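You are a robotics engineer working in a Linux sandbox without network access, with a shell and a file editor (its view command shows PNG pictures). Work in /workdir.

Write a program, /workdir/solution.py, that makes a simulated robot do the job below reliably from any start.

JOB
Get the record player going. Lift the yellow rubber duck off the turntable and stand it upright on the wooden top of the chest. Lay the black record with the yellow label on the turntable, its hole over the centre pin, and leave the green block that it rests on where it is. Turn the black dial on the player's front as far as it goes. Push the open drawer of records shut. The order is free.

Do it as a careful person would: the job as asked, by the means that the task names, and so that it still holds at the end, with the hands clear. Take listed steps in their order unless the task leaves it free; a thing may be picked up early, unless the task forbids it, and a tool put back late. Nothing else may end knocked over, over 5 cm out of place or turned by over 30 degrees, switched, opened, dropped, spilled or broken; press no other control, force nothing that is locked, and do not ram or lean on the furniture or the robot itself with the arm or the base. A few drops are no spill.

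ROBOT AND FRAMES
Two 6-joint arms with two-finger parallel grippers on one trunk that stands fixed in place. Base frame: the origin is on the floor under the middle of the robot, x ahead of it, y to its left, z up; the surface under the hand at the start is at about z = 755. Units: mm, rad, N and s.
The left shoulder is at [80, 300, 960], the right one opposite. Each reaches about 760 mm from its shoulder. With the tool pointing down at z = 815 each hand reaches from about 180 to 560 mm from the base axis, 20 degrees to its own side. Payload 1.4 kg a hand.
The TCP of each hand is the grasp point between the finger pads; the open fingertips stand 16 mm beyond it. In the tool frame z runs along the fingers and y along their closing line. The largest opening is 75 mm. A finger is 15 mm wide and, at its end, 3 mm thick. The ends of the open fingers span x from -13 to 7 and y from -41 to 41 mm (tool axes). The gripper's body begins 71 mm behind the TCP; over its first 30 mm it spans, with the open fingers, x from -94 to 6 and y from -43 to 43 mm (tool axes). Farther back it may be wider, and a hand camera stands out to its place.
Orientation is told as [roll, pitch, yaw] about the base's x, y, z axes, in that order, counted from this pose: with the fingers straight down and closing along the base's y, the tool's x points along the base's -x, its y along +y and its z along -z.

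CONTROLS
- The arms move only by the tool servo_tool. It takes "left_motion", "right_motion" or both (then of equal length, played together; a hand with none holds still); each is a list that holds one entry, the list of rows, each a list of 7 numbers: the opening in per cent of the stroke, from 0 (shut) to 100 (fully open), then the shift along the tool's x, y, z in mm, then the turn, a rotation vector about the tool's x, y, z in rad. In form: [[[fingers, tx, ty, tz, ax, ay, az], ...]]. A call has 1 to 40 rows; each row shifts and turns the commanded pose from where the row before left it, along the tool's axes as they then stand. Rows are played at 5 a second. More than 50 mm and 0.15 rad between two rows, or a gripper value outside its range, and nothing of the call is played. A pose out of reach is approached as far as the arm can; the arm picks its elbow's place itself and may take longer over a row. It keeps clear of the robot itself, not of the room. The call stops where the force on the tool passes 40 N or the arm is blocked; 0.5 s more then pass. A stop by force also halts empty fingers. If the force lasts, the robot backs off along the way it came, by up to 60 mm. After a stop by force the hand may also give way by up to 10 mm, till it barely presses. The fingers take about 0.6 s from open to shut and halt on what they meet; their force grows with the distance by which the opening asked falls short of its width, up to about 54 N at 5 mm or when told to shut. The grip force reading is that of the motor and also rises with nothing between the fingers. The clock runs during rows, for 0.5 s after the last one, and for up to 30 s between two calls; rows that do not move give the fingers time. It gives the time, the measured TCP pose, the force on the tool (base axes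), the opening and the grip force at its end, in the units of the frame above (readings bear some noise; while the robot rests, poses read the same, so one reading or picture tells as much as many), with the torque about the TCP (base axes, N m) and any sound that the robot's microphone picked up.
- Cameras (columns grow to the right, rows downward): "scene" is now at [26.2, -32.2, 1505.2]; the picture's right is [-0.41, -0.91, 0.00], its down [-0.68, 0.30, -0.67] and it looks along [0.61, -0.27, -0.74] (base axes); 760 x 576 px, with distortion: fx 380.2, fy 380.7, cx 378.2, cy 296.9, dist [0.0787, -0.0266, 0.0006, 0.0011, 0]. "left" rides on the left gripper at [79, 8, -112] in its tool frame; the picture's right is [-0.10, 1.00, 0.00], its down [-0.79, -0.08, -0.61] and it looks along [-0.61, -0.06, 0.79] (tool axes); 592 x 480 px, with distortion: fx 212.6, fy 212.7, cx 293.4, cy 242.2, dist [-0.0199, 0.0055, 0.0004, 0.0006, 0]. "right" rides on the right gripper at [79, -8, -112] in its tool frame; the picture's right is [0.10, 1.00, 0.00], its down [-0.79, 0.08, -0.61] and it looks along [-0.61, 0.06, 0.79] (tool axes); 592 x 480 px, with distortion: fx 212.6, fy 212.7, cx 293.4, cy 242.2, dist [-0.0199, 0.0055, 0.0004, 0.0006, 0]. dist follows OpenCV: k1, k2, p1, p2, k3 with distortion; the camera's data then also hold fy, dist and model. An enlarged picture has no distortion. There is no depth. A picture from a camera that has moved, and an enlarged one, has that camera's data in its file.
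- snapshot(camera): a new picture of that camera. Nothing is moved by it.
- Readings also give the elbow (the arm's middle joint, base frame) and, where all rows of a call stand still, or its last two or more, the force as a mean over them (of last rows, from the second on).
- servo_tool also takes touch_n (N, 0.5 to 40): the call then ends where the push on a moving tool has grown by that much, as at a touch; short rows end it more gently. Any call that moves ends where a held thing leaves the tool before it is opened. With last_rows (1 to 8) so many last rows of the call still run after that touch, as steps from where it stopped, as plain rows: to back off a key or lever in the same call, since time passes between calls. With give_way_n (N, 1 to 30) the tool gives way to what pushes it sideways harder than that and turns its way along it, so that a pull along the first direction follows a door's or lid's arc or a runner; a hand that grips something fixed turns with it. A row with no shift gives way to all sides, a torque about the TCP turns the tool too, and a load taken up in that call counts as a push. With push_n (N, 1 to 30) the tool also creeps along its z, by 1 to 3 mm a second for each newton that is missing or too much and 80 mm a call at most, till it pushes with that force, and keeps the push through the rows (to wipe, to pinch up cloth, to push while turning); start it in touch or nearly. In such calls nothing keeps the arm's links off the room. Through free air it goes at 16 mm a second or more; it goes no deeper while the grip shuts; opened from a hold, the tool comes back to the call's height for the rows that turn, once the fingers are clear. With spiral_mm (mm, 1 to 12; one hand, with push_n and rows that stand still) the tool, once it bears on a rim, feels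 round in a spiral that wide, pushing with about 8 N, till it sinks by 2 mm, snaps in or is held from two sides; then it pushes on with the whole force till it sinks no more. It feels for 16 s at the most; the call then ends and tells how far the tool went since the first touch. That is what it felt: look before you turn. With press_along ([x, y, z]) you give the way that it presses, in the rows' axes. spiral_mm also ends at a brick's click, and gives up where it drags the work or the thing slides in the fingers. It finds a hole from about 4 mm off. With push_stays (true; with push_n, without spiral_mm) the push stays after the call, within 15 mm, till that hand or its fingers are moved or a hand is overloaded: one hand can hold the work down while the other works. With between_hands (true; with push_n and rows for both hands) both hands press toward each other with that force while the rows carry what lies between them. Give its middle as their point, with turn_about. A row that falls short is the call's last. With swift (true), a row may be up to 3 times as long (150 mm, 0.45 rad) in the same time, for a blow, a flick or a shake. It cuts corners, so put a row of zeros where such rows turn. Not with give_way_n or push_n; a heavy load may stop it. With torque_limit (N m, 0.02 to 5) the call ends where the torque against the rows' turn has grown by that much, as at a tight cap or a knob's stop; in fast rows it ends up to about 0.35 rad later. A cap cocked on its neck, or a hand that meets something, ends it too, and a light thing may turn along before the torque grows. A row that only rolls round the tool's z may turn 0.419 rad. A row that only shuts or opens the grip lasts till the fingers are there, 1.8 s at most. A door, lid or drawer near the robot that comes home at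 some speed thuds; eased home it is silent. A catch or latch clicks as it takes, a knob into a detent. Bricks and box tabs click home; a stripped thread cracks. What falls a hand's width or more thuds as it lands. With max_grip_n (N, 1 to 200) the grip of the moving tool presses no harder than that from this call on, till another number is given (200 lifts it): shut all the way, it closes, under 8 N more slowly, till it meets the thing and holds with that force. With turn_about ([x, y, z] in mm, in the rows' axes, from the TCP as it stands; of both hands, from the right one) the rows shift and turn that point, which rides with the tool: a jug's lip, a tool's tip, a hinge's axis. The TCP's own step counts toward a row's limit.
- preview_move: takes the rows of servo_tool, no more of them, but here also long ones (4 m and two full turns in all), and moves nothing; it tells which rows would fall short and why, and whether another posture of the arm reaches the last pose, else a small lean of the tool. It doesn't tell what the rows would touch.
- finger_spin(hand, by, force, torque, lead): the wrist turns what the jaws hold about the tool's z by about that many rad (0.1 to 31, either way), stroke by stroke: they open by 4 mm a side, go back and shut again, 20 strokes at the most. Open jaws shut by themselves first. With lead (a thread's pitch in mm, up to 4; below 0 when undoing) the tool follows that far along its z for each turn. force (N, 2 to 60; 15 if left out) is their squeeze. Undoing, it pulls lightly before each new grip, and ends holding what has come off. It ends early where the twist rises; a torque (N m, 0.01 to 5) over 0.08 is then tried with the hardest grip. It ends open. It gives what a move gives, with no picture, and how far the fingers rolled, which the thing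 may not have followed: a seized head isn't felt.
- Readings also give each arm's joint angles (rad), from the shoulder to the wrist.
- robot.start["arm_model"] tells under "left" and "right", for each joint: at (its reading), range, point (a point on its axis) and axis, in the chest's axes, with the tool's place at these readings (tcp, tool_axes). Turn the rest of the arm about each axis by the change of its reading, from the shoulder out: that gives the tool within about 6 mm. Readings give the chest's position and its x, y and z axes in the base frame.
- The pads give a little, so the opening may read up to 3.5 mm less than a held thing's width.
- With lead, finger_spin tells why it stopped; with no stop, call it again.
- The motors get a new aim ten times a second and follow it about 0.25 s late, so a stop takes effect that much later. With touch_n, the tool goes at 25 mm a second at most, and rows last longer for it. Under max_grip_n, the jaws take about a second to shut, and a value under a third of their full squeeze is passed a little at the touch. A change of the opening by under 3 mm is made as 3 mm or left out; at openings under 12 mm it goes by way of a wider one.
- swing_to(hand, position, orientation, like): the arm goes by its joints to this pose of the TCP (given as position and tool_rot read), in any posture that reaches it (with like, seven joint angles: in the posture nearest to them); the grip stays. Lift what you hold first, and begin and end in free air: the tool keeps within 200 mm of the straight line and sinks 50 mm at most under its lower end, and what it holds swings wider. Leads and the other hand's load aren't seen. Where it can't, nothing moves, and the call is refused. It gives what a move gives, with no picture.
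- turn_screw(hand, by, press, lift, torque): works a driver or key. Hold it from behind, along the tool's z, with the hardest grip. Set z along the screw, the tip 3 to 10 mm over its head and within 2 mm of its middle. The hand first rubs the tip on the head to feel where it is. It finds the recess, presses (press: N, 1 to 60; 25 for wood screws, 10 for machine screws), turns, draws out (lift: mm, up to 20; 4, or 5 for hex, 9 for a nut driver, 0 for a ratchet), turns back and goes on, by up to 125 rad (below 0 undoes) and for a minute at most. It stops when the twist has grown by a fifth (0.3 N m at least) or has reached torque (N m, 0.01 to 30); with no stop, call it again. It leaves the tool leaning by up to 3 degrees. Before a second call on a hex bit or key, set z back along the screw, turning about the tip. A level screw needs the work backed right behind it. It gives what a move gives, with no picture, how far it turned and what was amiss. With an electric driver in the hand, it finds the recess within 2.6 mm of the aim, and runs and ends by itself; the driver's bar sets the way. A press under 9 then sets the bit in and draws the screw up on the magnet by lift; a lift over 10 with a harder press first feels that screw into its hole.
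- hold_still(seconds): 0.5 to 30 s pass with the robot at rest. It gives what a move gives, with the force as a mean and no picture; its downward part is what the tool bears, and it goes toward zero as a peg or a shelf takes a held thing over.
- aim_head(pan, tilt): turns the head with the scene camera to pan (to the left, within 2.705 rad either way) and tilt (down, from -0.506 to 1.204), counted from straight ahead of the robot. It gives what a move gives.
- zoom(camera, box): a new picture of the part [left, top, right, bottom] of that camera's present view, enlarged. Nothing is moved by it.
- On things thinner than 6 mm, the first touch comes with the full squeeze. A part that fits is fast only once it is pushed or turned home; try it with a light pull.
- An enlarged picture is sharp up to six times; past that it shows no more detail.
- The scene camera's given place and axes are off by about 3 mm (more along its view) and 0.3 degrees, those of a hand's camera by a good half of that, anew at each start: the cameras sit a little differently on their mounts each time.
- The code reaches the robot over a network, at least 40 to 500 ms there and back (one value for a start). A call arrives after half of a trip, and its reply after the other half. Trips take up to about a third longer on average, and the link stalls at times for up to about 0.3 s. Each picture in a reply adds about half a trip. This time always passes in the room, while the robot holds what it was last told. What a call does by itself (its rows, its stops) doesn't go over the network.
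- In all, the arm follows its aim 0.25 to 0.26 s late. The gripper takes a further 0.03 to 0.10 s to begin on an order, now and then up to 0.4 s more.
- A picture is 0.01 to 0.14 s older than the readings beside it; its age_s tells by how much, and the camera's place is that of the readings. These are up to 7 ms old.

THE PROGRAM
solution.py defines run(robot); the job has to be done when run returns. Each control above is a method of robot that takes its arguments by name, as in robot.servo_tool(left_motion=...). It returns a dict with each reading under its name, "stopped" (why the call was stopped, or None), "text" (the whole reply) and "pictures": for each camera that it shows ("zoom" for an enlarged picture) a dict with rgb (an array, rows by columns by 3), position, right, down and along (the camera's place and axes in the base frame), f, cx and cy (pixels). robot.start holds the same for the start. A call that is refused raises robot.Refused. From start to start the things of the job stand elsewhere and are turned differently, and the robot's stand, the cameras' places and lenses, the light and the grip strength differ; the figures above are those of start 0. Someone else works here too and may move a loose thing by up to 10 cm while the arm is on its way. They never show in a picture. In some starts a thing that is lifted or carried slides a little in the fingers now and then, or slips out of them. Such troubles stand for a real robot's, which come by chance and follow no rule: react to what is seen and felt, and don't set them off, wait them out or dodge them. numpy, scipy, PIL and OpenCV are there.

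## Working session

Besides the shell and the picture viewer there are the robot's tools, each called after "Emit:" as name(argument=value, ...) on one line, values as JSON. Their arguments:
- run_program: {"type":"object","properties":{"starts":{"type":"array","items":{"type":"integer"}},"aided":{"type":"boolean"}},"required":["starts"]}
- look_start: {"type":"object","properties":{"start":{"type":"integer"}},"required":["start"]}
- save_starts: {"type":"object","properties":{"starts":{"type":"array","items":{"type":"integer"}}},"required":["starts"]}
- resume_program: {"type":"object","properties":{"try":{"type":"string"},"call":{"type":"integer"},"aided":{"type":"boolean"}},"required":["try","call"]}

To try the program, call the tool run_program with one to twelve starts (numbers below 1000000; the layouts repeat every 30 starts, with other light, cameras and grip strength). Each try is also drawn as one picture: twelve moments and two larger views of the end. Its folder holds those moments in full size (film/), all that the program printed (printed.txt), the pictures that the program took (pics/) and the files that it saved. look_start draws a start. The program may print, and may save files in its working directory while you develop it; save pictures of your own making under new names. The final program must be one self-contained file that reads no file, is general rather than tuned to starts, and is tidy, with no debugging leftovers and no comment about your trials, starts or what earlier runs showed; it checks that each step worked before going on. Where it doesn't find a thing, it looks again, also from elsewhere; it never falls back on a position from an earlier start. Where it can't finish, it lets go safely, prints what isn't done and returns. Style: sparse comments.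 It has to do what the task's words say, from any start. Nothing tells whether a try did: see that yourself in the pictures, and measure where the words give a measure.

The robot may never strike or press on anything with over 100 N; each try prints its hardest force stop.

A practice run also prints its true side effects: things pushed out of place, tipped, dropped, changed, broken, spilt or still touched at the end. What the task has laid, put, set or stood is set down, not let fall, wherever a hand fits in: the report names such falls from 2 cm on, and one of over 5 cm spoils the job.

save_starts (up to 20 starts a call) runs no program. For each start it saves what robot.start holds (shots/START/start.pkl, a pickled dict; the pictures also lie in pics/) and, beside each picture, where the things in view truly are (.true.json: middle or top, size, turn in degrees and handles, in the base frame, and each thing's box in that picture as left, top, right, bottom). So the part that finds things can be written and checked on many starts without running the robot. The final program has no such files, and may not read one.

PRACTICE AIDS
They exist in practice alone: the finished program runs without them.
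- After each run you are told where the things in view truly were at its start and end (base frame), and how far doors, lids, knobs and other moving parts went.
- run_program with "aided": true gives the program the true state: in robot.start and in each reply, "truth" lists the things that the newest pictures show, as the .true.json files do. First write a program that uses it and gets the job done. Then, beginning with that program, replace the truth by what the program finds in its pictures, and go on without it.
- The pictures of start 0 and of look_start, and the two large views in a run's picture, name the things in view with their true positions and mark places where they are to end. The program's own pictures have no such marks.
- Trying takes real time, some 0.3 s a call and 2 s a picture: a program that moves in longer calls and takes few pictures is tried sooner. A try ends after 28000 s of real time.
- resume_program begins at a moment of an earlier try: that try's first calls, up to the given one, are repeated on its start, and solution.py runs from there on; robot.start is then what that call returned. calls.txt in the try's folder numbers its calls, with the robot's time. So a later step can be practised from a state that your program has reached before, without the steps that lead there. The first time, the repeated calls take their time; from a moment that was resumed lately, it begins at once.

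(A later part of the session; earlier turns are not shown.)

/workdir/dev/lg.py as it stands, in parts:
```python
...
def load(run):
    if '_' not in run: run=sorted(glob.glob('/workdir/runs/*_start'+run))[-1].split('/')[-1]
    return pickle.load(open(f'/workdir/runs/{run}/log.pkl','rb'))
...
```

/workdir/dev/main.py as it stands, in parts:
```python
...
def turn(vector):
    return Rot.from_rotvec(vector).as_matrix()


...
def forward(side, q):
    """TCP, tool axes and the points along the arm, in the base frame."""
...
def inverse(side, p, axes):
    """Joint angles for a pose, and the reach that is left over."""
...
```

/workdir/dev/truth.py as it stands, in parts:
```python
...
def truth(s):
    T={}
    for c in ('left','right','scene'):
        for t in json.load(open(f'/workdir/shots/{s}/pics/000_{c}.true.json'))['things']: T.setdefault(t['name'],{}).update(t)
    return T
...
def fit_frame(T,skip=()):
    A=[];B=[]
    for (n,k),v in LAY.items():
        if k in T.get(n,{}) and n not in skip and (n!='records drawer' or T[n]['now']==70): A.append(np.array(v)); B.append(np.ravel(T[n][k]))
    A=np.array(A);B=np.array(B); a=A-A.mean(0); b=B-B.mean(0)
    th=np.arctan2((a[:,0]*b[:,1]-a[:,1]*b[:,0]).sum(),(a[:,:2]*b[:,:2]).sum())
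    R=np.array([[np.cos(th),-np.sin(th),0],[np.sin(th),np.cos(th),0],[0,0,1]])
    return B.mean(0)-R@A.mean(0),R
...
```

View /workdir/start0/pics/000_scene.png

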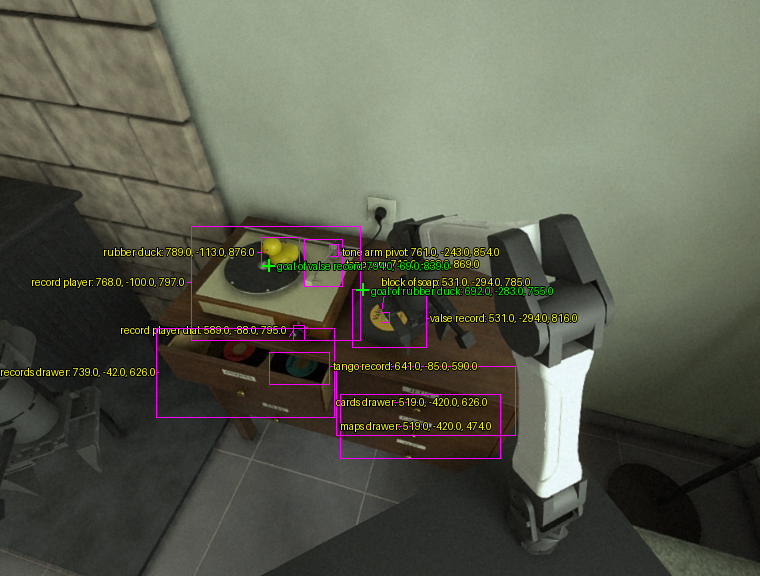

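```bash
cd /workdir/dev && cat > k3.py <<'E'
from lg import *
D=pickle.load(open('k1.pkl','rb'))
def grav(q):
    def U(q):
        p,A,(S,E,K,W,u)=forward(-1.,q); return (.9*(S+E)/2+.6*E+.6*(E+K)/2+.4*K+.4*W+.6*(W+60*A[...,2]))[...,2]*9.81e-3
    return -(U(q+np.eye(6)*1e-5)-U(q))/1e-5
def model(s,q,g,o,Rp):
    p,A,_=forward(-1.,q+s[:6]+s[18:24]*g+s[24:30]*np.sin(q)+s[30:36]*np.cos(q))
    p=p+A@s[15:18]; A=A@turn(s[12:15])
    R=turn(s[6:9]); return R@((p-o)@Rp)+s[9:12], R@Rp.T@A
def resid(s,r,o,Rp):
    q,g,pm,Am,Wt,piv=r; p,A=model(s,q,g,o,Rp)
    w=Rot.from_matrix(A@Am.T).as_rotvec(); return np.r_[w,p-pm], Wt@np.r_[w,p-pm+np.cross(w,piv-pm)]
base=[.05]*6
P={'q':base+[1e-6]*30,'q+frame':base+[.005]*3+[5]*3+[1e-6]*24,'q+frame+cam':base+[.005]*3+[5]*3+[.004]*3+[2]*3+[1e-6]*18,
'+sag':base+[.005]*3+[5]*3+[.004]*3+[2]*3+[1e-6,.003,.005,.02,.02,1e-6]+[1e-6]*12,'+harm':base+[.005]*3+[5]*3+[.004]*3+[2]*3+[1e-6,.003,.005,.02,.02,1e-6]+[.02]*12}
if __name__=='__main__':
 for name,sig in P.items():
  print(name); sig=np.array(sig)
  for run,(o,Rp,rows,fe) in D.items():
    R=[]
    for q,x,H,piv,sup,seen,dp,dr in rows:
        if sup<.55*seen or sup<60: continue
        p,A=model(np.zeros(36),q,0,o,Rp)
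        C=np.linalg.inv(H+np.diag([1/.06**2]*3+[1/144]*3))+np.diag([.002**2]*3+[1.]*3); Wt=np.linalg.cholesky(np.linalg.inv(C)).T
        R.append((q,grav(q),p+dp,turn(dr)@A,Wt,piv))
    f=least_squares(lambda z:np.concatenate([z]+[resid(z*sig,r,o,Rp)[1] for r in R]),np.zeros(36),loss='soft_l1',f_scale=2); s=f.x*sig
    res=np.array([resid(s,r,o,Rp)[0] for r in R]); res[:,:3]=d(res[:,:3])
    print(' ',run[4:],np.round(s[:6]*1e3).astype(int),np.round(s[6:9]*1e3),s[9:12],np.round(s[12:15]*1e3),s[15:18],np.round(s[18:]*1e3).astype(int) if name[0]=='+' else '','rms',res.std(0),'chi %.1f'%np.sqrt((f.fun**2).sum()/6/len(R)))
    if name=='q+frame+cam' and run.endswith('7'): print(np.c_[res,[r[0] for r in R]])
E
python k3.py
```

```text
q
  start7 [-28  35 -49 111 -27  -5] [-0. -0.  0.] [-0.  0.  0.] [-0. -0. -0.] [-0. -0.  0.]  rms [0.8 0.5 0.5 4.2 6.6 5.9] chi 3.7
  start21 [-13 -32  33 -51 -33 -90] [0. 0. 0.] [ 0. -0. -0.] [-0. -0. -0.] [-0.  0. -0.]  rms [0.4 0.6 0.3 4.1 5.8 4.5] chi 2.8
  start10 [-16  19 -16  33 -33 -36] [-0. -0.  0.] [0. 0. 0.] [-0. -0. -0.] [ 0. -0.  0.]  rms [0.3 0.4 0.3 3.1 1.6 2.9] chi 1.7
  start3 [-13   9  -6  22 -27  12] [ 0. -0.  0.] [ 0.  0. -0.] [-0.  0. -0.] [ 0.  0. -0.]  rms [0.3 0.3 0.2 2.9 2.  2.7] chi 1.4
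q+frame
  start7 [-20  -9  17  85 -32  -1] [-3. -8.  2.] [-14.3  11.8  -3.7] [-0. -0. -0.] [-0.  0.  0.]  rms [0.8 0.5 0.6 4.  4.2 3.4] chi 1.8
  start21 [ -8   6  10 -64 -30 -85] [-2.  2.  1.] [11.4 -3.2  7.1] [-0. -0. -0.] [-0. -0.  0.]  rms [0.3 0.6 0.3 3.  2.7 2. ] chi 1.6
  start10 [-13  18   2  23 -32 -24] [ 14. -14.   3.] [1.8 6.1 4.8] [ 0. -0. -0.] [-0.  0.  0.]  rms [0.2 0.2 0.2 1.8 1.3 1.2] chi 0.9
  start3 [-10  14   3  16 -29  19] [10.  4.  2.] [-1.9  4.5  7.1] [-0.  0. -0.] [ 0.  0. -0.]  rms [0.2 0.2 0.2 2.5 2.2 3.1] chi 1.2
q+frame+cam
  start7 [-18  -2   9  88 -24  -3] [-6. -3.  2.] [-14.9  10.8  -2.8] [-2. -6. -0.] [-2.7  1.4  1.3]  rms [0.9 0.5 0.5 4.2 3.1 2.7] chi 1.2
[[ -0.4  -0.1  -0.1  -1.3   4.6   0.6  -0.4   0.5   0.9   1.4   0.9  -0.8]
 [ -2.3   0.4  -0.1  -8.    5.1  -3.5  -0.2  -0.3   2.    1.1   0.7  -1.8]
 [ -2.6   0.5  -0.4  -8.7   7.2  -4.6  -0.2  -0.3   2.    1.    0.7  -1.8]
 [ -2.4   0.3  -0.1  -8.2   5.3  -3.6  -0.2  -0.3   2.    1.    0.7  -1.8]
 [ -0.5  -1.8   0.2  -1.3   1.9   7.7   0.7  -0.    1.8   1.3   2.1  -1.4]
 [ -0.1   0.   -0.    2.5  -2.5   0.7   1.    0.9   1.6   0.    2.5  -2. ]
 [ -0.2  -0.1  -0.2   0.7  -2.9   1.2   1.    1.3   0.7   1.1   2.6  -1.6]
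 [ -0.8   0.4   0.1 -11.8   2.8  -2.1   0.    0.8   1.4  -0.6   0.9  -0.6]
 [ -0.8   0.5   0.1 -12.7   3.6  -2.    0.    0.8   1.5  -0.6   0.9  -0.6]
 [  0.4  -0.3   2.   -0.2   5.5   2.5   0.    0.8   1.4  -0.6   0.9  -0.6]
 [ -0.3   0.5   0.8  -6.6   0.2  -4.6   0.    0.    2.4  -0.5   0.7   0.7]
 [  0.2   0.    0.4  -4.7   6.1  -1.8  -0.1  -0.9   2.9  -0.    0.9   0.9]
 [ -0.1  -0.1   0.4   0.4   1.1  -2.3   0.6  -0.4   2.3   0.6   2.1   1.9]
 [ -0.1  -0.2  -0.4  -0.5   0.7   0.2   0.6   0.7   1.    1.3   2.    1.9]
 [  0.1   0.1  -0.3  -1.2  -0.1   2.4   0.6   0.7   1.    1.3   2.    2. ]
 [ -0.   -0.3  -0.1  -1.   -2.4   0.1   0.6   0.7   1.    1.3   2.    1.9]
 [ -0.3   0.5   0.1  -1.    6.1  -2.6  -0.7   0.5   1.9   0.9   0.3   1.5]
 [ -0.    0.1  -0.3   0.5  -3.2   0.2   0.8   0.8   1.7  -0.9   2.9   1.8]
 [  0.4   0.1  -0.    1.2  -0.1  -0.    0.6   0.1   2.7  -1.1   2.6  -0.7]
 [  0.    0.    0.   -2.    2.4  -0.6   0.8  -0.8   2.9  -0.1   2.2  -1.7]
 [  0.2   0.   -0.2  -1.8   3.2   0.5   0.9  -0.9   2.9  -0.    2.2  -1.7]
 [  0.   -0.    0.1  -1.7   2.   -0.5   0.8  -0.8   2.9  -0.1   2.2  -1.7]]
  start21 [ -6   2  11 -60 -30 -82] [1. 2. 2.] [10.8 -2.   6.7] [-4. -4. -0.] [-2.9  0.   0.3]  rms [0.3 0.5 0.3 2.6 1.2 1.7] chi 1.1
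  start10 [-13  15   3  24 -32 -25] [ 13. -13.   3.] [2.3 5.5 4.7] [ 0.  0. -0.] [-0.8  0.2  1.6]  rms [0.2 0.2 0.2 1.3 1.2 1. ] chi 0.8
  start3 [-11  13   0  18 -29  20] [10. -0.  2.] [-1.3  4.3  4.4] [-1.  0.  0.] [ 2.8  0.4 -0.9]  rms [0.2 0.2 0.2 2.2 1.4 2.6] chi 0.9
+sag
  start7 [-19 -15   8  90 -24  -4] [-4. -0.  2.] [-16.4  11.2  -2.6] [-2. -6. -0.] [-2.8  1.5  2. ] [ 0  1  1 10 20  0  0  0  0  0  0  0  0  0  0  0  0  0] rms [0.7 0.4 0.5 4.1 2.4 2.8] chi 1.1
  start21 [ -7  -3  12 -59 -30 -83] [3. 6. 2.] [ 9.1 -1.4  7.7] [-3. -3. -0.] [-3.1  0.3  0.1] [ 0  1  0  7 13  0  0  0  0  0  0  0  0  0  0  0  0  0] rms [0.2 0.5 0.3 2.7 1.2 1.4] chi 1.0
  start10 [-14   9   3  23 -33 -25] [ 15. -10.   3.] [2.1 6.  5.9] [-0.  1. -0.] [-0.7  0.2  2.2] [ 0  0  0  9 20  0  0  0  0  0  0  0  0  0  0  0  0  0] rms [0.1 0.1 0.2 1.1 1.1 1. ] chi 0.7
  start3 [-10   2   0  20 -28  20] [11.  2.  2.] [-2.4  5.2  4.5] [-1.  0.  0.] [ 2.7  0.4 -0.4] [ 0  1  1  7 13  0  0  0  0  0  0  0  0  0  0  0  0  0] rms [0.2 0.2 0.1 1.9 1.5 2.5] chi 0.8
+harm
  start7 [-14  -8   6  90 -17  -5] [-3.  1.  2.] [-16.1  11.   -2. ] [-2. -6. -0.] [-2.9  1.5  1.2] [ 0  0  2  9 -5  0 -8  7 -6 -2 -9 -1 -3  4  6  1 10  3] rms [0.7 0.4 0.4 4.  2.3 2.7] chi 1.0
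  start21 [ -4   3  10 -69 -29 -85] [2. 6. 1.] [ 9.3 -2.   8.5] [-3. -4. -0.] [-2.8  0.5 -0.4] [ 0  0  0 16  4  0 -2  6 -1  6 -2 -2 -5  4 -1  3  3  0] rms [0.2 0.4 0.2 2.8 1.2 1.4] chi 0.9
  start10 [ -9  12  -7  27 -38 -26] [ 14. -10.   3.] [2.1 5.2 6. ] [-0.  1. -0.] [-0.6  0.2  2.5] [ 0  1  2  9 14  0 -3  0  1 -1  6  0 -5 -4 -3 -7  4  3] rms [0.1 0.2 0.1 1.  0.9 1. ] chi 0.6
  start3 [  2   1   2  14 -24  20] [12.  1.  2.] [-1.8  4.7  6.1] [-1.  0.  0.] [2.5 0.2 0.2] [  0   0   1   1   5   0  -6   8  -3   0  -6   1 -13   5  -2   6   5   1] rms [0.2 0.2 0.1 1.5 1.4 2.5] chi 0.7
```

```bash
cd /workdir/runs/008_start7 && ls . pics | head -40; (cat dev.txt 2>/dev/null || cat printed.txt) | cut -c1-210 | sed -n 1,200p
```

```text
.:
calls.txt
film
film.png
log.pkl
pics
printed.txt
solution.py

pics:
000_left.json
000_left.png
000_right.json
000_right.png
000_scene.json
000_scene.png
002_scene.json
002_scene.png
004_scene.json
004_scene.png
005_zoom.json
005_zoom.png
006_zoom.json
006_zoom.png
007_zoom.json
007_zoom.png
011_right.json
011_right.png
013_right.json
013_right.png
016_scene.json
016_scene.png
017_zoom.json
017_zoom.png
018_zoom.json
018_zoom.png
019_zoom.json
019_zoom.png
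024_right.json
024_right.png
  #2 snapshot scene look<locate_player<_run_code
route  [0.0s]
  #3 t6 park<survey 4 p [ 506.5 -147.7  137.8] F [-1.6  2.2 -0.9] T [-1. -0.  8.] w 75.0 0.0 q [0.0, 0.3, 1.9, 1.21, 1.57, 0.0]  
  #4 snapshot scene look<survey
  #5 zoom scene enlarge<survey
fit_player 314/334 [-0.2  0.1  0.1] [ 0.2  1.1 -2.3]
find_label 0.81 [338.5 -59.6  61.8] n [0.1 0.3] [0.5s]
  #6 zoom scene enlarge<survey
find_label 0.41 [330.1 -32.8  23. ] n [ 1.  -3.5] [0.1s]
find_duck 0.84 [ 41.6 -11.7  84.5] 0 [0.6s]
  #7 zoom scene enlarge<survey
survey duck [40.1 -9.6 84.8] -16 record None n [0. 0.] [2.0s]
  #8 t11 grip<move_duck 1 p [ 506.5 -149.1  140.1] F [-2.6  2.6  0.1] T [-1. -4.  5.] w 75.0 0.0 q [0.0, 0.3, 1.9, 1.21, 1.57, 0.0]  
best the duck 25
duck_grasp az 146 pitch 32 yz 0.0 [0.6s]
route  [0.1s]
  #9 t16 go<reach_for_duck<move_duck 20 p [119.1 -56.9 198.7] F [ 9.4 -2.5 -0.9] T [-1. -1.  4.] w 75.0 0.1 q [0.39, 0.65, 1.36, 0.13, 1.74, 0.11]  
  #10 snapshot right look<sight_player<sight_duck<reach_for_d
fit_player 104/184 [ 2.6  4.3 -0.4] [  7.3 -13.8  14.6]
correct shift [ -0.3   8.5 -26.6] twist [-2.6 -4.3  0.4] [0.0s]
sight_duck True duck [ 38.4 -11.8  85.9] -66 [0.3s]
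best the duck 26
duck_grasp az 148 pitch 32 yz -0.0 [0.6s]
  #11 t19 line<reach_for_duck<move_duck 3 p [ 80.8 -48.7 166.4] F [ 4.9 -1.9  1.2] T [ -8. -10.   9.] w 75.0 0.1 q [0.42, 0.75, 1.27, 0.03, 1.76, 0.1]  
  #12 snapshot right look<sight_player<sight_duck<reach_for_d
fit_player 65/153 [-0.   0.1 -0. ] [ 0.1 -1.8  1.5]
fit_player 67/154 [ 0.3  0.5 -0.1] [ 3.  -3.1 -0. ]
HITCH the hand camera did not recognise the player
route  [0.0s]
  #13 t23 park<survey 12 p [266.9  86.7 310.9] F [-2.2  2.   0.5] T [-12.  -5.  -5.] w 75.0 0.1 q [-0.0, 0.3, 1.6, 0.0, 1.57, 0.0]  
  #14 snapshot scene look<survey
  #15 zoom scene enlarge<survey
fit_player 315/334 [-0.2  0.1  0. ] [ 0.   0.  -0.1]
find_label 0.94 [338.5 -59.4  61.3] n [0.3 0.2] [0.3s]
  #16 zoom scene enlarge<survey
find_label 1.00 [340.  -59.8  61.4] n [0.1 0.4] [0.1s]
find_duck 0.83 [ 41.4 -11.6  84.5] 1 [0.3s]
  #17 zoom scene enlarge<survey
survey duck [40.  -9.7 84.8] -17 record [340.  -59.8  61.4] n [0.1 0.4] [1.5s]
best the record 30
plan_record side -90 bias 30 az 110 pitch 8 yz -82.0 [3.3s]
  #18 t30 grip<pick_record<lay_record 1 p [267.   86.8 311. ] F [-3.8  2.5  0.4] T [-7. -1. -7.] w 75.0 0.1 q [-0.0, 0.3, 1.6, 0.0, 1.57, 0.0]  
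route  [0.2s]
  #19 t35 go<pick_record<lay_record 22 p [ 320.2 -174.3  117.9] F [-0.1  0.6  3. ] T [-4. -2.  6.] w 75.0 0.1 q [0.88, 0.65, 2.36, -0.91, 2.86, -1.06]  
  #20 snapshot right look<sight_record<pick_record<lay_record
  #21 zoom right enlarge<sight_record<pick_record<lay_rec
find_label 0.98 [353.3 -77.5  75.7] n [ 5.5 -0.3] [0.1s]
correct shift [  0.    0.  -17.2] twist [-0.3 -5.5  0. ] [0.0s]
sight_record True [357.2 -77.7  61.4] [0.2s]
best the record 10
  #22 t38 grip<pick_record<lay_record 1 p [ 319.3 -174.3  102. ] F [-0.8 -0.4  1.2] T [-6. -6.  2.] w 75.0 0.1 q [0.88, 0.65, 2.36, -0.92, 2.86, -1.07]  
  #23 t39 line<pick_record<lay_record 3 p [ 345.2 -194.1   90. ] F [-2.5  0.5 -1.9] T [  3. -11.   3.] w 75.0 0.0 q [0.96, 0.61, 2.49, -0.94, 2.87, -0.92]  
  #24 t40 settle<line<pick_record<lay_record 1 p [ 340.6 -195.4   95.1] F [-3.2 -0.1 -4.8] T [ 4. -2. -8.] w 75.0 0.0 q [0.96, 0.61, 2.48, -0.97, 2.87, -0.94]  
  #25 t41 settle<line<pick_record<lay_record 1 p [ 342.5 -194.3   93.1] F [ 0.9  0.5 -0.5] T [-4.  5.  7.] w 75.0 0.0 q [0.96, 0.6, 2.49, -0.96, 2.86, -0.93]  
  #26 snapshot right look<sight_record<pick_record<lay_record
  #27 zoom right enlarge<sight_record<pick_record<lay_rec
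find_label 0.97 [357.5 -75.6  60.6] n [0.1 0.4] [0.1s]
correct shift [  0.    0.  -17.4] twist [ 0.2 -5.6 -0. ] [0.0s]
sight_record True [357.6 -75.4  61.4] [0.2s]
  #28 t43 line<pick_record<lay_record 2 p [ 344.1 -192.3   80.4] F [ 4.3 -1.2  4.7] T [-1. -6. -7.] w 75.0 0.1 q [0.95, 0.66, 2.49, -1.0, 2.85, -0.93]  
  #29 t46 line<pick_record<lay_record 10 p [ 348.9 -148.3   80.1] F [-0.6 -0.8 -1.5] T [-2.  6.  0.] w 75.0 0.1 q [0.8, 0.7, 2.55, -1.27, 2.72, -1.12]  
  #30 t47 grip<pick_record<lay_record 1 p [ 348.9 -148.2   81.4] F [-0.5 -0.9  1.8] T [22.  7.  7.] w 1.3 50.6 q [0.8, 0.7, 2.55, -1.28, 2.72, -1.12]  
  #31 t49 line<pick_record<lay_record 4 p [ 348.2 -147.3  108.9] F [-3.7 -0.6 -5.7] T [  1.   9. -11.] w 1.3 51.0 q [0.8, 0.55, 2.56, -1.14, 2.71, -1.13]  
  #32 t50 line<pick_record<lay_record 4 p [ 347.1 -148.8  150.6] F [-1.   0.8 -4.3] T [ 1. -1. -1.] w 1.3 51.5 q [0.8, 0.34, 2.56, -0.9, 2.71, -1.12]  
  #33 snapshot right look<lay_record<_run_code
best the turntable 14
route  [0.2s]
  #34 t56 go<lay_record 20 p [ 20.1 -69.5 186.6] F [ 8.7 -0.8  2.2] T [-0. 14. -2.] w 1.3 51.0 q [0.61, 1.12, 1.09, -0.48, 2.13, -1.43]  
  #35 t58 settle<go<lay_record 3 p [ 19.9 -70.1 184.4] F [3.8 0.3 6. ] T [ 4. -9.  3.] w 1.3 50.5 q [0.61, 1.12, 1.09, -0.49, 2.13, -1.43]  
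  #36 t59 settle<go<lay_record 3 p [ 21.5 -67.3 183.1] F [ 1.3 -0.7  4.9] T [ 7.  1. -7.] w 1.3 51.3 q [0.6, 1.13, 1.1, -0.52, 2.13, -1.44]  
  #37 t60 settle<go<lay_record 3 p [ 21.3 -71.8 176.2] F [-8.8  1.   5.4] T [  8. -16.  -6.] w 1.3 51.0 q [0.61, 1.13, 1.1, -0.5, 2.13, -1.44]  
  #38 snapshot right look<sight_player<lay_record
fit_player 70/79 [ 1.   5.5 -0.6] [ 13.8 -16.3  13. ]
correct shift [-11.2  14.2 -26.9] twist [-1.  -5.5  0.6] [0.0s]
best the turntable 14
  #39 t64 line<lay_record 4 p [ 25.  -69.4 148.9] F [4.9 0.3 6.8] T [36.  7.  6.] w 1.3 51.1 q [0.63, 1.09, 1.25, -0.68, 2.16, -1.44]  
  #40 t65 settle<line<lay_record 2 p [ 24.3 -70.5 148.1] F [2.2 0.9 8.7] T [30.  0.  4.] w 1.3 51.5 q [0.63, 1.09, 1.25, -0.68, 2.16, -1.42]  
  #41 t66 settle<line<lay_record 2 p [ 22.9 -72.6 146.9] F [ 3.1 -0.1  9. ] T [23. -2.  4.] w 1.3 50.6 q [0.64, 1.1, 1.24, -0.69, 2.17, -1.43]  
  #42 t67 settle<line<lay_record 2 p [ 22.7 -71.2 146. ] F [ 4.  -0.4 10.4] T [23. -9. -8.] w 1.3 51.3 q [0.63, 1.11, 1.24, -0.7, 2.16, -1.43]  
  #43 snapshot right look<sight_player<lay_record
fit_player 63/80 [-0.6 -0.  -0.1] [ 3.8 -1.9 -2.7]
correct shift [-15.1  16.1 -22.9] twist [-0.4 -5.5  0.7] [0.0s]
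  #44 zoom right enlarge<lay_record<_run_code
  #45 snapshot scene look<lay_record<_run_code
  #46 zoom scene enlarge<lay_record<_run_code
  #47 t70 line<lay_record 5 p [ 23.  -72.  147.2] F [-0.9  1.  11.5] T [ 41.   2. -10.] w 1.4 51.0 q [0.64, 1.1, 1.28, -0.77, 2.16, -1.43]  
  #48 t72 settle<line<lay_record 2 p [ 21.7 -71.2 145.7] F [ 0.8  1.6 12.8] T [ 48.   6. -11.] w 1.4 50.7 q [0.63, 1.1, 1.27, -0.73, 2.16, -1.43]  
  #49 t73 settle<line<lay_record 2 p [ 22.4 -71.3 144.9] F [-4.1  1.2 13.9] T [ 56. -10.  -5.] w 1.4 51.1 q [0.63, 1.1, 1.27, -0.73, 2.16, -1.42]  
  #50 t74 settle<line<lay_record 2 p [ 22.2 -71.2 143.7] F [-0.1  0.6 15.6] T [61. -1. -1.] w 1.4 50.8 q [0.63, 1.1, 1.27, -0.72, 2.16, -1.42]  
  #51 t76 line<lay_record 7 p [ 27.  -72.6 139.2] F [-0.1  0.7 18.4] T [ 64. -11.  -9.] w 1.4 50.9 q [0.64, 1.1, 1.31, -0.79, 2.16, -1.42]  
  #52 t78 settle<line<lay_record 3 p [ 23.6 -74.3 136.2] F [ 1.5  1.2 22.6] T [ 46. -28.  -4.] w 1.4 50.4 q [0.64, 1.12, 1.28, -0.78, 2.17, -1.42]  
  #53 t79 settle<line<lay_record 3 p [ 27.7 -70.4 163.3] F [11.3 -1.9  5.4] T [-13.   2.  -3.] w 1.3 51.1 q [0.64, 1.1, 1.3, -0.87, 2.18, -1.46] stopped in row 3 (right hand): the arm was blocked; the commanded
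HITCH the right arm was stopped: stopped in row 3 (right hand): the arm was blocked; the commanded pose is now the measured one
route  [0.1s]
  #54 t84 park<survey 18 p [250.   91.  283.3] F [ 0.2 -0.2 -2.9] T [11.  6.  3.] w 1.3 50.7 q [0.02, 0.42, 1.47, 0.12, 1.58, -0.02]  
  #55 snapshot scene look<survey
  #56 zoom scene enlarge<survey
fit_player 298/315 [-0.2  0.1  0. ] [-0.   0.  -0.1]
find_label 0.43 [-6.  89.3 64.3] n [ 0.2 -0.3] [0.3s]
  #57 zoom scene enlarge<survey
find_label 0.20 [-52.7 148.2   0.4] n [0.2 0. ] [0.1s]
find_duck 0.85 [38.7 35.9 84.5] -2 [0.5s]
  #58 zoom scene enlarge<survey
survey duck [36.8 38.8 84.8] -15 record None n [0.1 0.4] [1.8s]
best the drawer 52
  #59 t88 grip<shut_drawer 1 p [250.8  91.8 283.4] F [-2.7  2.   0. ] T [ 1. -1. -3.] w 1.3 50.7 q [0.02, 0.42, 1.47, 0.12, 1.58, -0.02]  
route  [0.3s]
  #60 t98 go<shut_drawer 40 p [  94.7 -316.2 -145.1] F [ 0.8 -6.5  0.6] T [23. 15. 55.] w 1.4 50.6 q [1.06, 1.78, 0.9, -0.65, 2.69, -0.04]  
  #61 t100 settle<go<shut_drawer 6 p [ 113.1 -284.9 -156.9] F [-5.4 -8.7 -5. ] T [  1.  -5. 102.] w 1.4 51.4 q [1.01, 1.76, 0.93, -0.56, 2.72, 0.0]  
  #62 t101 settle<go<shut_drawer 3 p [ 119.7 -272.1 -153.9] F [ 3.7 -7.4  1.6] T [ -2. -35. 107.] w 1.7 51.2 q [1.0, 1.78, 0.93, -0.6, 2.76, -0.08]  
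  #63 t102 settle<go<shut_drawer 3 p [ 117.8 -271.2 -155.4] F [ 4.4 -5.4  2.3] T [  4. -57. 114.] w 1.9 51.1 q [1.0, 1.79, 0.9, -0.56, 2.77, -0.03]  
  #64 snapshot right look<shut_drawer<_run_code
  #65 t106 line<shut_drawer 12 p [ 128.5 -227.8 -145.4] F [  1.8 -20.6  -2.5] T [ 12. -42. 131.] w 2.5 50.7 q [0.91, 1.74, 1.18, -1.09, 2.59, -0.34]  
  #66 t107 shut_drawer<_run_code 2 p [ 128.2 -226.7 -145.2] F [ -1.6 -21.3  -7.5] T [ 10. -44. 130.] w 2.5 50.8 q [0.9, 1.74, 1.19, -1.11, 2.57, -0.34]  
  #67 t108 shut_drawer<_run_code 2 p [ 129.4 -225.  -146.4] F [  0.6 -23.2  -6.8] T [ 10. -33. 128.] w 2.5 50.8 q [0.9, 1.74, 1.21, -1.13, 2.56, -0.35]  
  #68 t109 shut_drawer<_run_code 2 p [ 129.  -224.1 -145.4] F [  0.6 -22.8  -5.6] T [ 12. -33. 142.] w 2.5 51.3 q [0.89, 1.73, 1.23, -1.15, 2.54, -0.35]  
  #69 t110 shut_drawer<_run_code 2 p [ 129.6 -221.5 -145.7] F [ -0.3 -23.6  -6. ] T [ 12. -25. 137.] w 2.5 51.0 q [0.88, 1.73, 1.24, -1.17, 2.52, -0.35]  
  #70 t112 shut_drawer<_run_code 2 p [ 129.6 -221.4 -145.3] F [  0.7 -24.   -5.9] T [ 12. -30. 144.] w 2.5 51.6 q [0.88, 1.73, 1.25, -1.18, 2.51, -0.35]  
  #71 t113 shut_drawer<_run_code 2 p [ 129.9 -219.2 -144.8] F [  0.8 -24.7  -6.2] T [ 12. -25. 149.] w 2.6 51.0 q [0.88, 1.72, 1.27, -1.2, 2.49, -0.35]  
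  #72 snapshot right look<shut_drawer<_run_code
  #73 t116 line<shut_drawer 10 p [  96.2 -240.8 -144.5] F [ 15.  -19.7   9.7] T [ -4.   4. 242.] w 3.1 51.3 q [0.9, 1.69, 0.88, -0.26, 2.63, 0.25]  
  #74 snapshot scene look<survey
  #75 zoom scene enlarge<survey
fit_player 284/300 [-0.2  0.1 -0. ] [-0.  -0.1  0. ]
find_label 0.37 [ -32.7 -109.8   85.4] n [ 0.  -0.1] [0.3s]
find_duck 0.73 [ -18.  -115.4   71. ] 33 [0.3s]
  #76 zoom scene enlarge<survey
survey duck [ -17.4 -114.6   71.5] 19 record None n [0.1 0.4] [1.3s]
best the dial 0
  #77 t120 grip<turn_dial 1 p [ 108.8 -199.6 -129.5] F [-10.   -1.9  -7.5] T [ -5. -11.  12.] w 33.0 0.0 q [0.85, 1.7, 0.87, -0.29, 2.76, 0.28] stopped in row 1 (right hand): the force on the tool passed its li
route  [0.1s]
  #78 t124 go<turn_dial 18 p [  96.2 -222.8   73.9] F [ 5.1 -0.1  0.6] T [9. 6. 2.] w 36.0 0.1 q [0.82, 1.38, 0.34, 1.22, 2.51, 1.48]  ["right hand out of reach, approached as far as the arm can: row 15 (row 15
  #79 t126 settle<go<turn_dial 6 p [ 142.5 -214.5   85.4] F [-6.6 -0.6 -0.6] T [ 2. -1.  0.] w 36.0 0.1 q [0.8, 1.29, 0.44, 1.42, 2.49, 1.61]  
  #80 snapshot right look<sight_player<turn_dial
fit_player 122/156 [1.3 5.9 0.5] [-2.1 -0.3  8.5]
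correct shift [ 13.5  -2.1 -10.5] twist [-1.3 -5.9 -0.5] [0.0s]
  #81 zoom right enlarge<turn_dial<_run_code
best the dial 8
  #82 t129 line<turn_dial 8 p [ 148.1 -186.8   57.2] F [ 1.9  0.2 -1. ] T [-4. -0. -2.] w 36.0 0.2 q [0.78, 1.21, 0.75, 1.09, 2.63, 1.57]  
  #83 t130 settle<line<turn_dial 1 p [ 144.7 -188.6   57.9] F [ 8.3  2.  -0.5] T [1. 7. 1.] w 36.0 0.1 q [0.78, 1.19, 0.79, 1.04, 2.65, 1.55]  
  #84 snapshot right look<sight_player<turn_dial
fit_player 38/74 [-0.1 -0.1  1.1] [-1.  -1.5  0.4]
fit_player 69/74 [-0.5 -0.2  0.8] [  9.1 -10.    3.2]
correct shift [  6.2   8.6 -12.6] twist [-0.9 -5.7 -1.4] [0.0s]
  #85 zoom right enlarge<turn_dial<_run_code
  #86 t133 line<turn_dial 8 p [ 146.3 -162.    44.3] F [-12.8  -2.4  -2.4] T [12. -5.  1.] w 36.0 0.1 q [0.75, 1.12, 0.97, 0.86, 2.64, 1.46]  
  #87 t134 settle<line<turn_dial 1 p [ 143.8 -165.    46.2] F [8.7 2.3 0.7] T [ 9. -3.  2.] w 36.0 0.1 q [0.76, 1.12, 0.96, 0.87, 2.63, 1.47]  
  #88 t135 settle<line<turn_dial 1 p [ 144.3 -162.9   45.9] F [-0.2 -0.2  2.2] T [ -6. -11.   4.] w 36.0 0.1 q [0.75, 1.13, 0.96, 0.87, 2.63, 1.48]  
  #89 t136 settle<line<turn_dial 1 p [ 145.2 -165.    40.2] F [3.5 0.6 0.9] T [-0.  3.  1.] w 36.0 0.2 q [0.76, 1.13, 0.96, 0.86, 2.63, 1.47]  
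  #90 t138 grip<turn_dial 1 p [ 147.3 -165.    40.1] F [9.7 2.9 0.4] T [-1.  6. -2.] w 25.4 40.0 q [0.76, 1.13, 0.96, 0.87, 2.63, 1.47]  
  #91 snapshot right look<turn_dial<_run_code
  #92 t142 turn_dial 15 p [ 150.  -161.9   46.8] F [-4.4 -2.9  0.6] T [10. -8. 10.] w 25.6 40.0 q [0.75, 0.89, 1.51, 0.21, 2.64, 1.46]  
  #93 t145 turn_dial 14 p [ 153.  -163.    50.1] F [ 1.8 -5.   3.2] T [ 31. -32.   7.] w 25.6 40.2 q [0.75, 0.83, 1.83, -0.38, 2.64, 1.48]  
  #94 t148 turn_dial 11 p [ 155.4 -161.7   49.6] F [ 11.3 -10.2  10.4] T [ 19. -40. -44.] w 25.3 39.2 q [0.75, 0.9, 1.97, -0.86, 2.65, 1.52]  
  #95 t150 turn_dial 6 p [ 157.2 -161.8   50.6] F [ 23.1 -14.1  14.3] T [ 25. -44. -16.] w 25.3 39.2 q [0.76, 0.99, 2.0, -1.15, 2.66, 1.55]  
  #96 t152 turn_dial 4 p [ 151.6 -159.5   51.5] F [ 27.1 -13.5  15.9] T [ 25. -49. -72.] w 25.1 37.8 q [0.73, 1.07, 2.0, -1.37, 2.58, 1.57]  
  #97 snapshot right look<turn_dial<_run_code
  #98 t154 grip<turn_dial 1 p [ 123.  -167.4   39. ] F [3.8 0.3 4.1] T [ -3.  -3. -11.] w 29.8 0.0 q [0.7, 1.09, 1.94, -1.29, 2.36, 1.57]  
  #99 t155 line<turn_dial 4 p [ 158.8 -209.3   31.8] F [-2.6  1.6 -6.1] T [-3. -1.  8.] w 30.0 0.0 q [0.79, 1.02, 2.12, -1.32, 2.43, 1.6]  
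  #100 snapshot right look<turn_dial<_run_code
  #101 zoom right enlarge<turn_dial<_run_code
route  [0.2s]
  #102 t164 park<survey 33 p [409.3 120.7 180.1] F [ 0.4 -3.6 -3. ] T [ 4.  3. -6.] w 30.0 0.0 q [-0.25, 0.31, 1.89, 0.01, 1.57, -0.0]  
  #103 snapshot scene look<survey
  #104 zoom scene enlarge<survey
fit_player 291/309 [-0.2  0.1 -0. ] [-0.3  0.3 -0.2]
find_label 0.43 [-177.2  -38.    -0.9] n [ 0.2 -0.1] [0.3s]
  #105 zoom scene enlarge<survey
find_label 0.16 [-122.   -76.8   57.8] n [0.  0.1] [0.1s]
find_duck 0.75 [-89.8 -99.6  71.3] 98 [0.6s]
  #106 zoom scene enlarge<survey
survey duck [-89.1 -98.9  71.8] 84 record None n [0.1 0.4] [2.0s]
```

```bash
cd /workdir/dev && cat > c1.py <<'E'
from lg import *
from k3 import grav
np.set_printoptions(precision=0)
for run in sys.argv[1:]:
    st,L=load(run); Q=lambda r:np.array(r['right_joint angles'])[[0,1,3,4,5,6]]
    p,A,_=forward(-1.,Q(st)); print(run,p,np.array(st['right_position']),Q(st)*1e3); qc=Q(st)
    for n,l in enumerate(L):
        if l[0]=='servo_tool' and 'right_motion' in l[1]:
            for r in l[1]['right_motion'][0]:
                r=np.array(r); p=p+A@r[1:4]; A=A@turn(r[4:]); prev=qc; qc,sl=inverse(-1.,p,A)
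            q=Q(l[2]); print(n+1,'e',(q-qc)*1e3,'dir',(qc-prev)*1e3,'g',grav(q)*10,'q',q*100,l[2]['stopped'] or '','short' if 'as far' in l[2]['text'] else '')
E
python c1.py 009_start10 | cut -c1-200
```

```text
009_start10 [ 398. -300.  884.] [ 398. -300.  884.] [   5.  468. 1628. 1042. 1580.   -5.]
7 e [-5. 11. -2. -3.  4.  5.] dir [ 44. -38.  45. -68. -29.  -0.] g [-0. 36. 47.  9.  1. -0.] q [ 71. -14. 236.  -6. 112.  -1.]  
9 e [  5.   9.  -3. -16.   5.  18.] dir [-56. -18.  21. -27. -37. -58.] g [-0.  2. 45.  8.  0. -0.] q [ -62.  -58.  287.  -72.   24. -140.]  
11 e [ -7.   3.  -4. -19. -11.   6.] dir [16. 18. 15. 23. 17. 13.] g [-0.  4. 43.  8.  1. -0.] q [ -58.  -51.  292.  -65.   29. -136.]  
12 e [ -4.   7.   6. -10.  -5.  13.] dir [-15. -24. -19. -10. -15. -19.] g [-0.  2. 46.  8.  0. -0.] q [ -63.  -58.  286.  -69.   24. -142.]  
14 e [ 4.  3.  5. 10.  5.  0.] dir [-22. -24. -24. -24. -22. -24.] g [-0.  0. 47.  8. -0. -0.] q [ -67.  -64.  281.  -71.   20. -149.]  
15 e [ -9.   2.  -9.  -6. -14.  -0.] dir [15. 21. 18.  6. 15. 26.] g [-0.  3. 45.  8.  0. -0.] q [ -63.  -56.  286.  -70.   24. -141.]  
17 e [ -5. -13.  14.   3. -10.   9.] dir [ 69.  59.  -9. -39.  51. -32.] g [-0. 51. 21. 10.  0. -0.] q [  48.   39.  273. -134.  107. -192.]  
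19 e [  2. -16.  18. -23.   5.   6.] dir [ -45.   37. -100.  100.  -52.   46.] g [ -0. 111.  49.   8.   1.  -0.] q [ -28.   91.  114.  -14.   25. -104.]  
21 e [-8. 10. -5. -9. -7.  1.] dir [ 36. -38.   6.  84.  63. -48.] g [-0. 68. 44.  4.  1. -0.] q [  30.   30.  122.  122.  126. -180.]  
23 e [ -5. -20.  20. -16.  -7.   3.] dir [ 41.  37.  -9.  13.   1. -12.] g [ -0. 111.  45.   3.  -2.  -0.] q [ 105.   97.   83.  102.  216. -161.]  
25 e [ -6. -21.  13.  -8. -10.  -5.] dir [22. 34.  9. 29. 28. 23.] g [ -0. 112.  44.   2.  -2.  -0.] q [ 110.  104.   86.  108.  221. -156.]  
26 e [ 3. 16.  8. -2.  8.  2.] dir [-28. -24. -31. -29. -23. -27.] g [ -0. 112.  45.   3.  -2.  -0.] q [ 105.  100.   79.  103.  217. -161.]  
28 e [  2.   2.  33. -12.   4.  -1.] dir [-29. -32. -19. -27. -29. -24.] g [ -0. 110.  47.   5.  -2.  -0.] q [  99.   93.   76.   96.  211. -167.]  
29 e [ -0. -26.  24. -22.  -5.  -3.] dir [26. 32. 18. 30. 28. 27.] g [ -0. 111.  45.   3.  -2.  -0.] q [ 105.   97.   81.  102.  217. -161.]  
31 e [ 4. 11. -9.  4. 12. -6.] dir [-46. -22.  39.  21. -59.  10.] g [-0. 26. 42. -1.  3. -0.] q [ -74.  -20.  200.  141.   20. -165.]  
33 e [  6.   2.  -8.  11.  -5. -18.] dir [-2. 30.  3. -3.  2. 71.] g [-0. 69.  9. -7.  1. -0.] q [-79.  86. 212. 128.  27.  89.]  
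35 e [ -7.   7.  -8.   5. -15.  -8.] dir [  29. -108.   11.  -41.   41.   77.] g [-0. 12. 47.  5.  2. -0.] q [-46. -46. 224.  80.  76. 182.]  
37 e [ -6. -15.  17.   2.   5.   0.] dir [ 34.  70. -47. -54. -13.  10.] g [-0. 78. 48.  7.  2. -0.] q [ -5.  39. 169.  15.  61. 195.]  
39 e [ -7. -11. -14.   5.  -9. -12.] dir [28. 22. 20. 26. 24. 22.] g [-0. 80. 46.  7.  2. -0.] q [  0.  44. 171.  21.  65. 198.]  
40 e [ 2. 12.  3.  6.  4.  4.] dir [-24. -29. -18. -30. -23. -23.] g [-0. 78. 48.  7.  2. -0.] q [ -4.  39. 168.  15.  61. 194.]  
42 e [ 3. 14.  4. 10.  5.  7.] dir [-17. -19. -16. -17. -17. -18.] g [-0. 75. 50.  8.  1. -0.] q [ -9.  33. 163.  10.  56. 189.]  
43 e [ -4.  -8. -12.  -1.  -8.  -7.] dir [24. 24. 25. 23. 25. 24.] g [-0. 78. 48.  7.  2. -0.] q [ -4.  38. 168.  15.  61. 194.]  
45 e [ -1.  -9.  -4.  10. -15. -10.] dir [-15.  34.  29. -80.  38.  67.] g [-0. 68. 12.  7.  2. -0.] q [ -47.   79.  246. -106.   21.  144.]  
47 e [ -9.   6.  13.   1. -10.   8.] dir [ 57. -21. -10.   1. 106.  -4.] g [-0. 59. 27. 11. -0. -0.] q [  66.   41.  257. -138.  180.  176.]  
49 e [ -6. -17.  20. -15. -11.  -9.] dir [ 17.  23. -93. 104.  75.  12.] g [-0. 96. 49.  7. -2. -0.] q [ 89.  63. 129.  44. 224. 195.]  
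51 e [  4.   2. -17.  10.   9.   0.] dir [ -40.   37.  -15.   66.  -91. -107.] g [ -0. 115.  42.   0.   3.  -0.] q [ 12. 117.  61. 136.  44. 125.]  
53 e [ -4.  -9.  -6.   1. -11.  -9.] dir [16. 17. 15. 22. 15. 12.] g [ -0. 114.  41.  -1.   3.  -0.] q [ 16. 121.  68. 142.  48. 128.]  
54 e [ 2.  6.  4. -1.  7. -3.] dir [-17. -14. -25. -14. -14. -17.] g [ -0. 114.  42.   0.   3.  -0.] q [ 11. 116.  61. 136.  44. 123.]  
56 e [-1.  0. 28. -8.  8. -7.] dir [-24. -21. -28. -20. -28. -23.] g [ -0. 113.  43.   1.   3.  -0.] q [  6. 110.  58. 130.  39. 118.]  
57 e [ -5. -13.  17. -14. -12.  -5.] dir [18. 22.  7. 24. 17. 19.] g [ -0. 115.  42.   0.   3.  -0.] q [ 11. 116.  61. 137.  43. 124.]  
```

```bash
cd /workdir/dev && python lg.py 008_start7 3 480 12 33 38 44 46 91
```

```text
(no output)
```

View /workdir/dev/t.jpg

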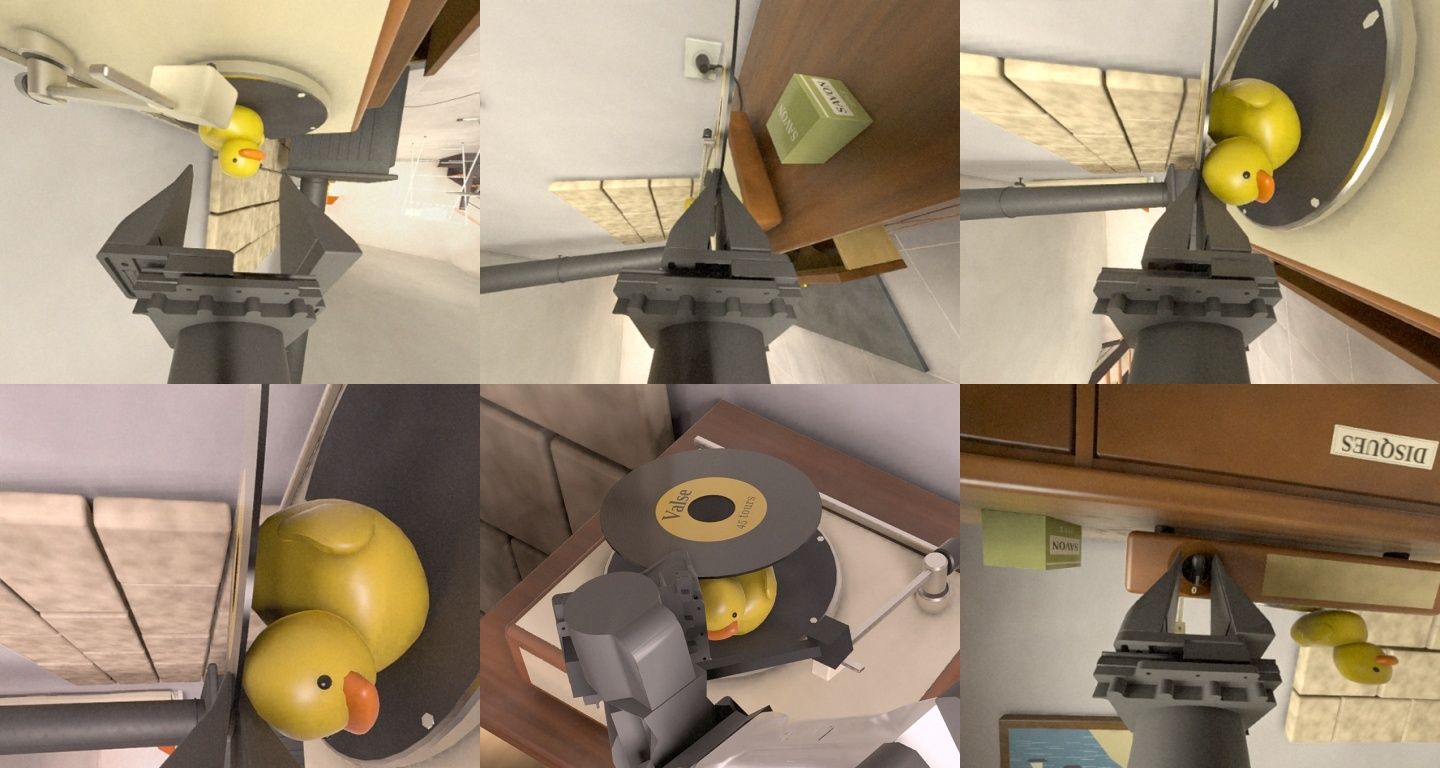

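```bash
cd /workdir/dev && python - <<'E'
from truth import *
np.set_printoptions(precision=0,suppress=True)
for s in ss:
    T=truth(s); o,R=fit_frame(T); f=lambda p:(np.array(p)-o)@R
    print(s,'dr',T['records drawer']['now'],'dial',T['record player dial']['now'],'arm',T['tone arm']['now'],T['tone arm pivot']['now'],'duck',f(T['rubber duck']['centre']),T['rubber duck']['tilt'],'rec',f(T['valse record']['centre']),'RS',f([60,-300,960]),'LS',f([60,300,960]),'yaw',round(np.degrees(np.arctan2(R[1,0],R[0,0]))))
E
```

```text
0 dr 70.0 dial 0.0 arm -13.6 0.0 duck [ 37.  24. 121.] 0 rec [341. -60.  61.] RS [ 644. -420.  205.] LS [ 181. -801.  205.] yaw -129
1 dr 70.0 dial 0.0 arm -13.6 0.0 duck [ 47.   7. 122.] 0 rec [340. -60.  61.] RS [ 671. -314.  208.] LS [ 242. -734.  208.] yaw -134
2 dr 70.0 dial 0.0 arm -13.8 -0.0 duck [-30. -18. 123.] 2 rec [340. -60.  61.] RS [ 419. -303.  201.] LS [ 362. -901.  201.] yaw -175
3 dr 70.0 dial 0.0 arm -13.6 0.0 duck [ 40. -20. 122.] 0 rec [340. -60.  61.] RS [ 691. -319.  201.] LS [ 248. -724.  201.] yaw -132Traceback (most recent call last):
  File "<stdin>", line 5, in <module>
KeyError: 'tone arm'
```

```bash
cd /workdir/dev && python - <<'E'
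from truth import *
np.set_printoptions(precision=0,suppress=True)
for s in ss:
    T=truth(s); o,R=fit_frame(T); f=lambda p:(np.array(p)-o)@R
    print(s,'dr',T['records drawer']['now'],'dial',T['record player dial']['now'],'duck',f(T['rubber duck']['centre']),'rec',f(T['valse record']['centre']),'RS',f([60,-300,960]),'LS',f([60,300,960])[:2],'yaw',round(np.degrees(np.arctan2(R[1,0],R[0,0]))))
E
```

```text
0 dr 70.0 dial 0.0 duck [ 37.  24. 121.] rec [341. -60.  61.] RS [ 644. -420.  205.] LS [ 181. -801.] yaw -129
1 dr 70.0 dial 0.0 duck [ 47.   7. 122.] rec [340. -60.  61.] RS [ 671. -314.  208.] LS [ 242. -734.] yaw -134
2 dr 70.0 dial 0.0 duck [-30. -18. 123.] rec [340. -60.  61.] RS [ 419. -303.  201.] LS [ 362. -901.] yaw -175
3 dr 70.0 dial 0.0 duck [ 40. -20. 122.] rec [340. -60.  61.] RS [ 691. -319.  201.] LS [ 248. -724.] yaw -132
4 dr 70.0 dial 0.0 duck [ 20. -46. 122.] rec [340. -60.  61.] RS [ 664. -339.  210.] LS [ 220. -743.] yaw -132
5 dr 70.0 dial 0.0 duck [ -2.  57. 122.] rec [340. -60.  61.] RS [ 523. -317.  209.] LS [ 477. -915.] yaw -176
6 dr 70.0 dial 0.0 duck [ -9. -41. 122.] rec [340. -60.  61.] RS [ 654. -340.  207.] LS [ 206. -740.] yaw -132
7 dr 70.0 dial 0.0 duck [ 37. -10. 122.] rec [340. -60.  61.] RS [ 667. -312.  197.] LS [ 246. -740.] yaw -136
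8 dr 70.0 dial 0.0 duck [ 45.  -7. 122.] rec [340. -60.  61.] RS [ 638. -346.  210.] LS [ 190. -746.] yaw -132
9 dr 70.0 dial 0.0 duck [-54.  13. 121.] rec [340. -60.  61.] RS [ 611. -387.  202.] LS [ 147. -767.] yaw -129
10 dr 70.0 dial 0.0 duck [  4. -38. 122.] rec [340. -60.  61.] RS [ 351. -585.  197.] LS [-246. -520.] yaw -84
11 dr 70.0 dial 0.0 duck [ 45.  15. 121.] rec [340. -60.  61.] RS [ 665. -190.  202.] LS [ 290. -659.] yaw -141
12 dr 70.0 dial 0.0 duck [ 15.  36. 122.] rec [340. -60.  61.] RS [ 636. -369.  195.] LS [ 180. -760.] yaw -131
13 dr 70.0 dial 0.0 duck [-37.   1. 122.] rec [340. -60.  61.] RS [ 630. -374.  204.] LS [ 184. -775.] yaw -132
14 dr 70.0 dial 0.0 duck [ -6.  45. 122.] rec [340. -60.  61.] RS [ 596. -342.  201.] LS [ 178. -772.] yaw -136
15 dr 70.0 dial 0.0 duck [-37.  -4. 122.] rec [340. -60.  61.] RS [ 416. -320.  205.] LS [ 356. -917.] yaw -174
16 dr 70.0 dial 0.0 duck [ 47.  21. 122.] rec [340. -60.  61.] RS [ 628. -322.  203.] LS [ 253. -790.] yaw -141
17 dr 70.0 dial 0.0 duck [ 21. -27. 122.] rec [340. -60.  61.] RS [ 677. -378.  203.] LS [ 220. -767.] yaw -130
18 dr 70.0 dial 0.0 duck [ -7.  42. 122.] rec [340. -60.  61.] RS [ 384. -299.  210.] LS [ 319. -895.] yaw -174
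20 dr 70.0 dial 0.0 duck [ 36. -42. 121.] rec [340. -60.  61.] RS [ 614. -393.  194.] LS [ 171. -797.] yaw -132
21 dr 70.0 dial 0.0 duck [-20. -30. 122.] rec [340. -60.  61.] RS [ 450. -335.  194.] LS [ 386. -932.] yaw -174
22 dr 70.0 dial 0.0 duck [ 54.  14. 122.] rec [340. -60.  61.] RS [ 665. -325.  201.] LS [ 250. -759.] yaw -136
23 dr 70.0 dial 0.0 duck [ 38.   8. 122.] rec [340. -60.  61.] RS [ 632. -333.  209.] LS [ 203. -752.] yaw -134
24 dr 70.0 dial 0.0 duck [ -8. -48. 122.] rec [339. -60.  61.] RS [ 585. -379.  204.] LS [ 211. -847.] yaw -141
25 dr 70.0 dial 0.0 duck [ 45.  21. 122.] rec [340. -60.  61.] RS [ 622. -359.  193.] LS [ 158. -739.] yaw -129
26 dr 70.0 dial 0.0 duck [-15. -41. 122.] rec [340. -60.  61.] RS [ 587. -366.  206.] LS [ 152. -780.] yaw -134
27 dr 70.0 dial 0.0 duck [-37. -10. 123.] rec [340. -60.  61.] RS [ 445. -350.  200.] LS [ 372. -945.] yaw -173
28 dr 70.0 dial 0.0 duck [ 26.  24. 122.] rec [340. -60.  61.] RS [ 661. -320.  208.] LS [ 230. -738.] yaw -134
29 dr 70.0 dial 0.0 duck [ 20. -42. 122.] rec [340. -60.  61.] RS [ 414. -357.  210.] LS [ 397. -957.] yaw -178
```

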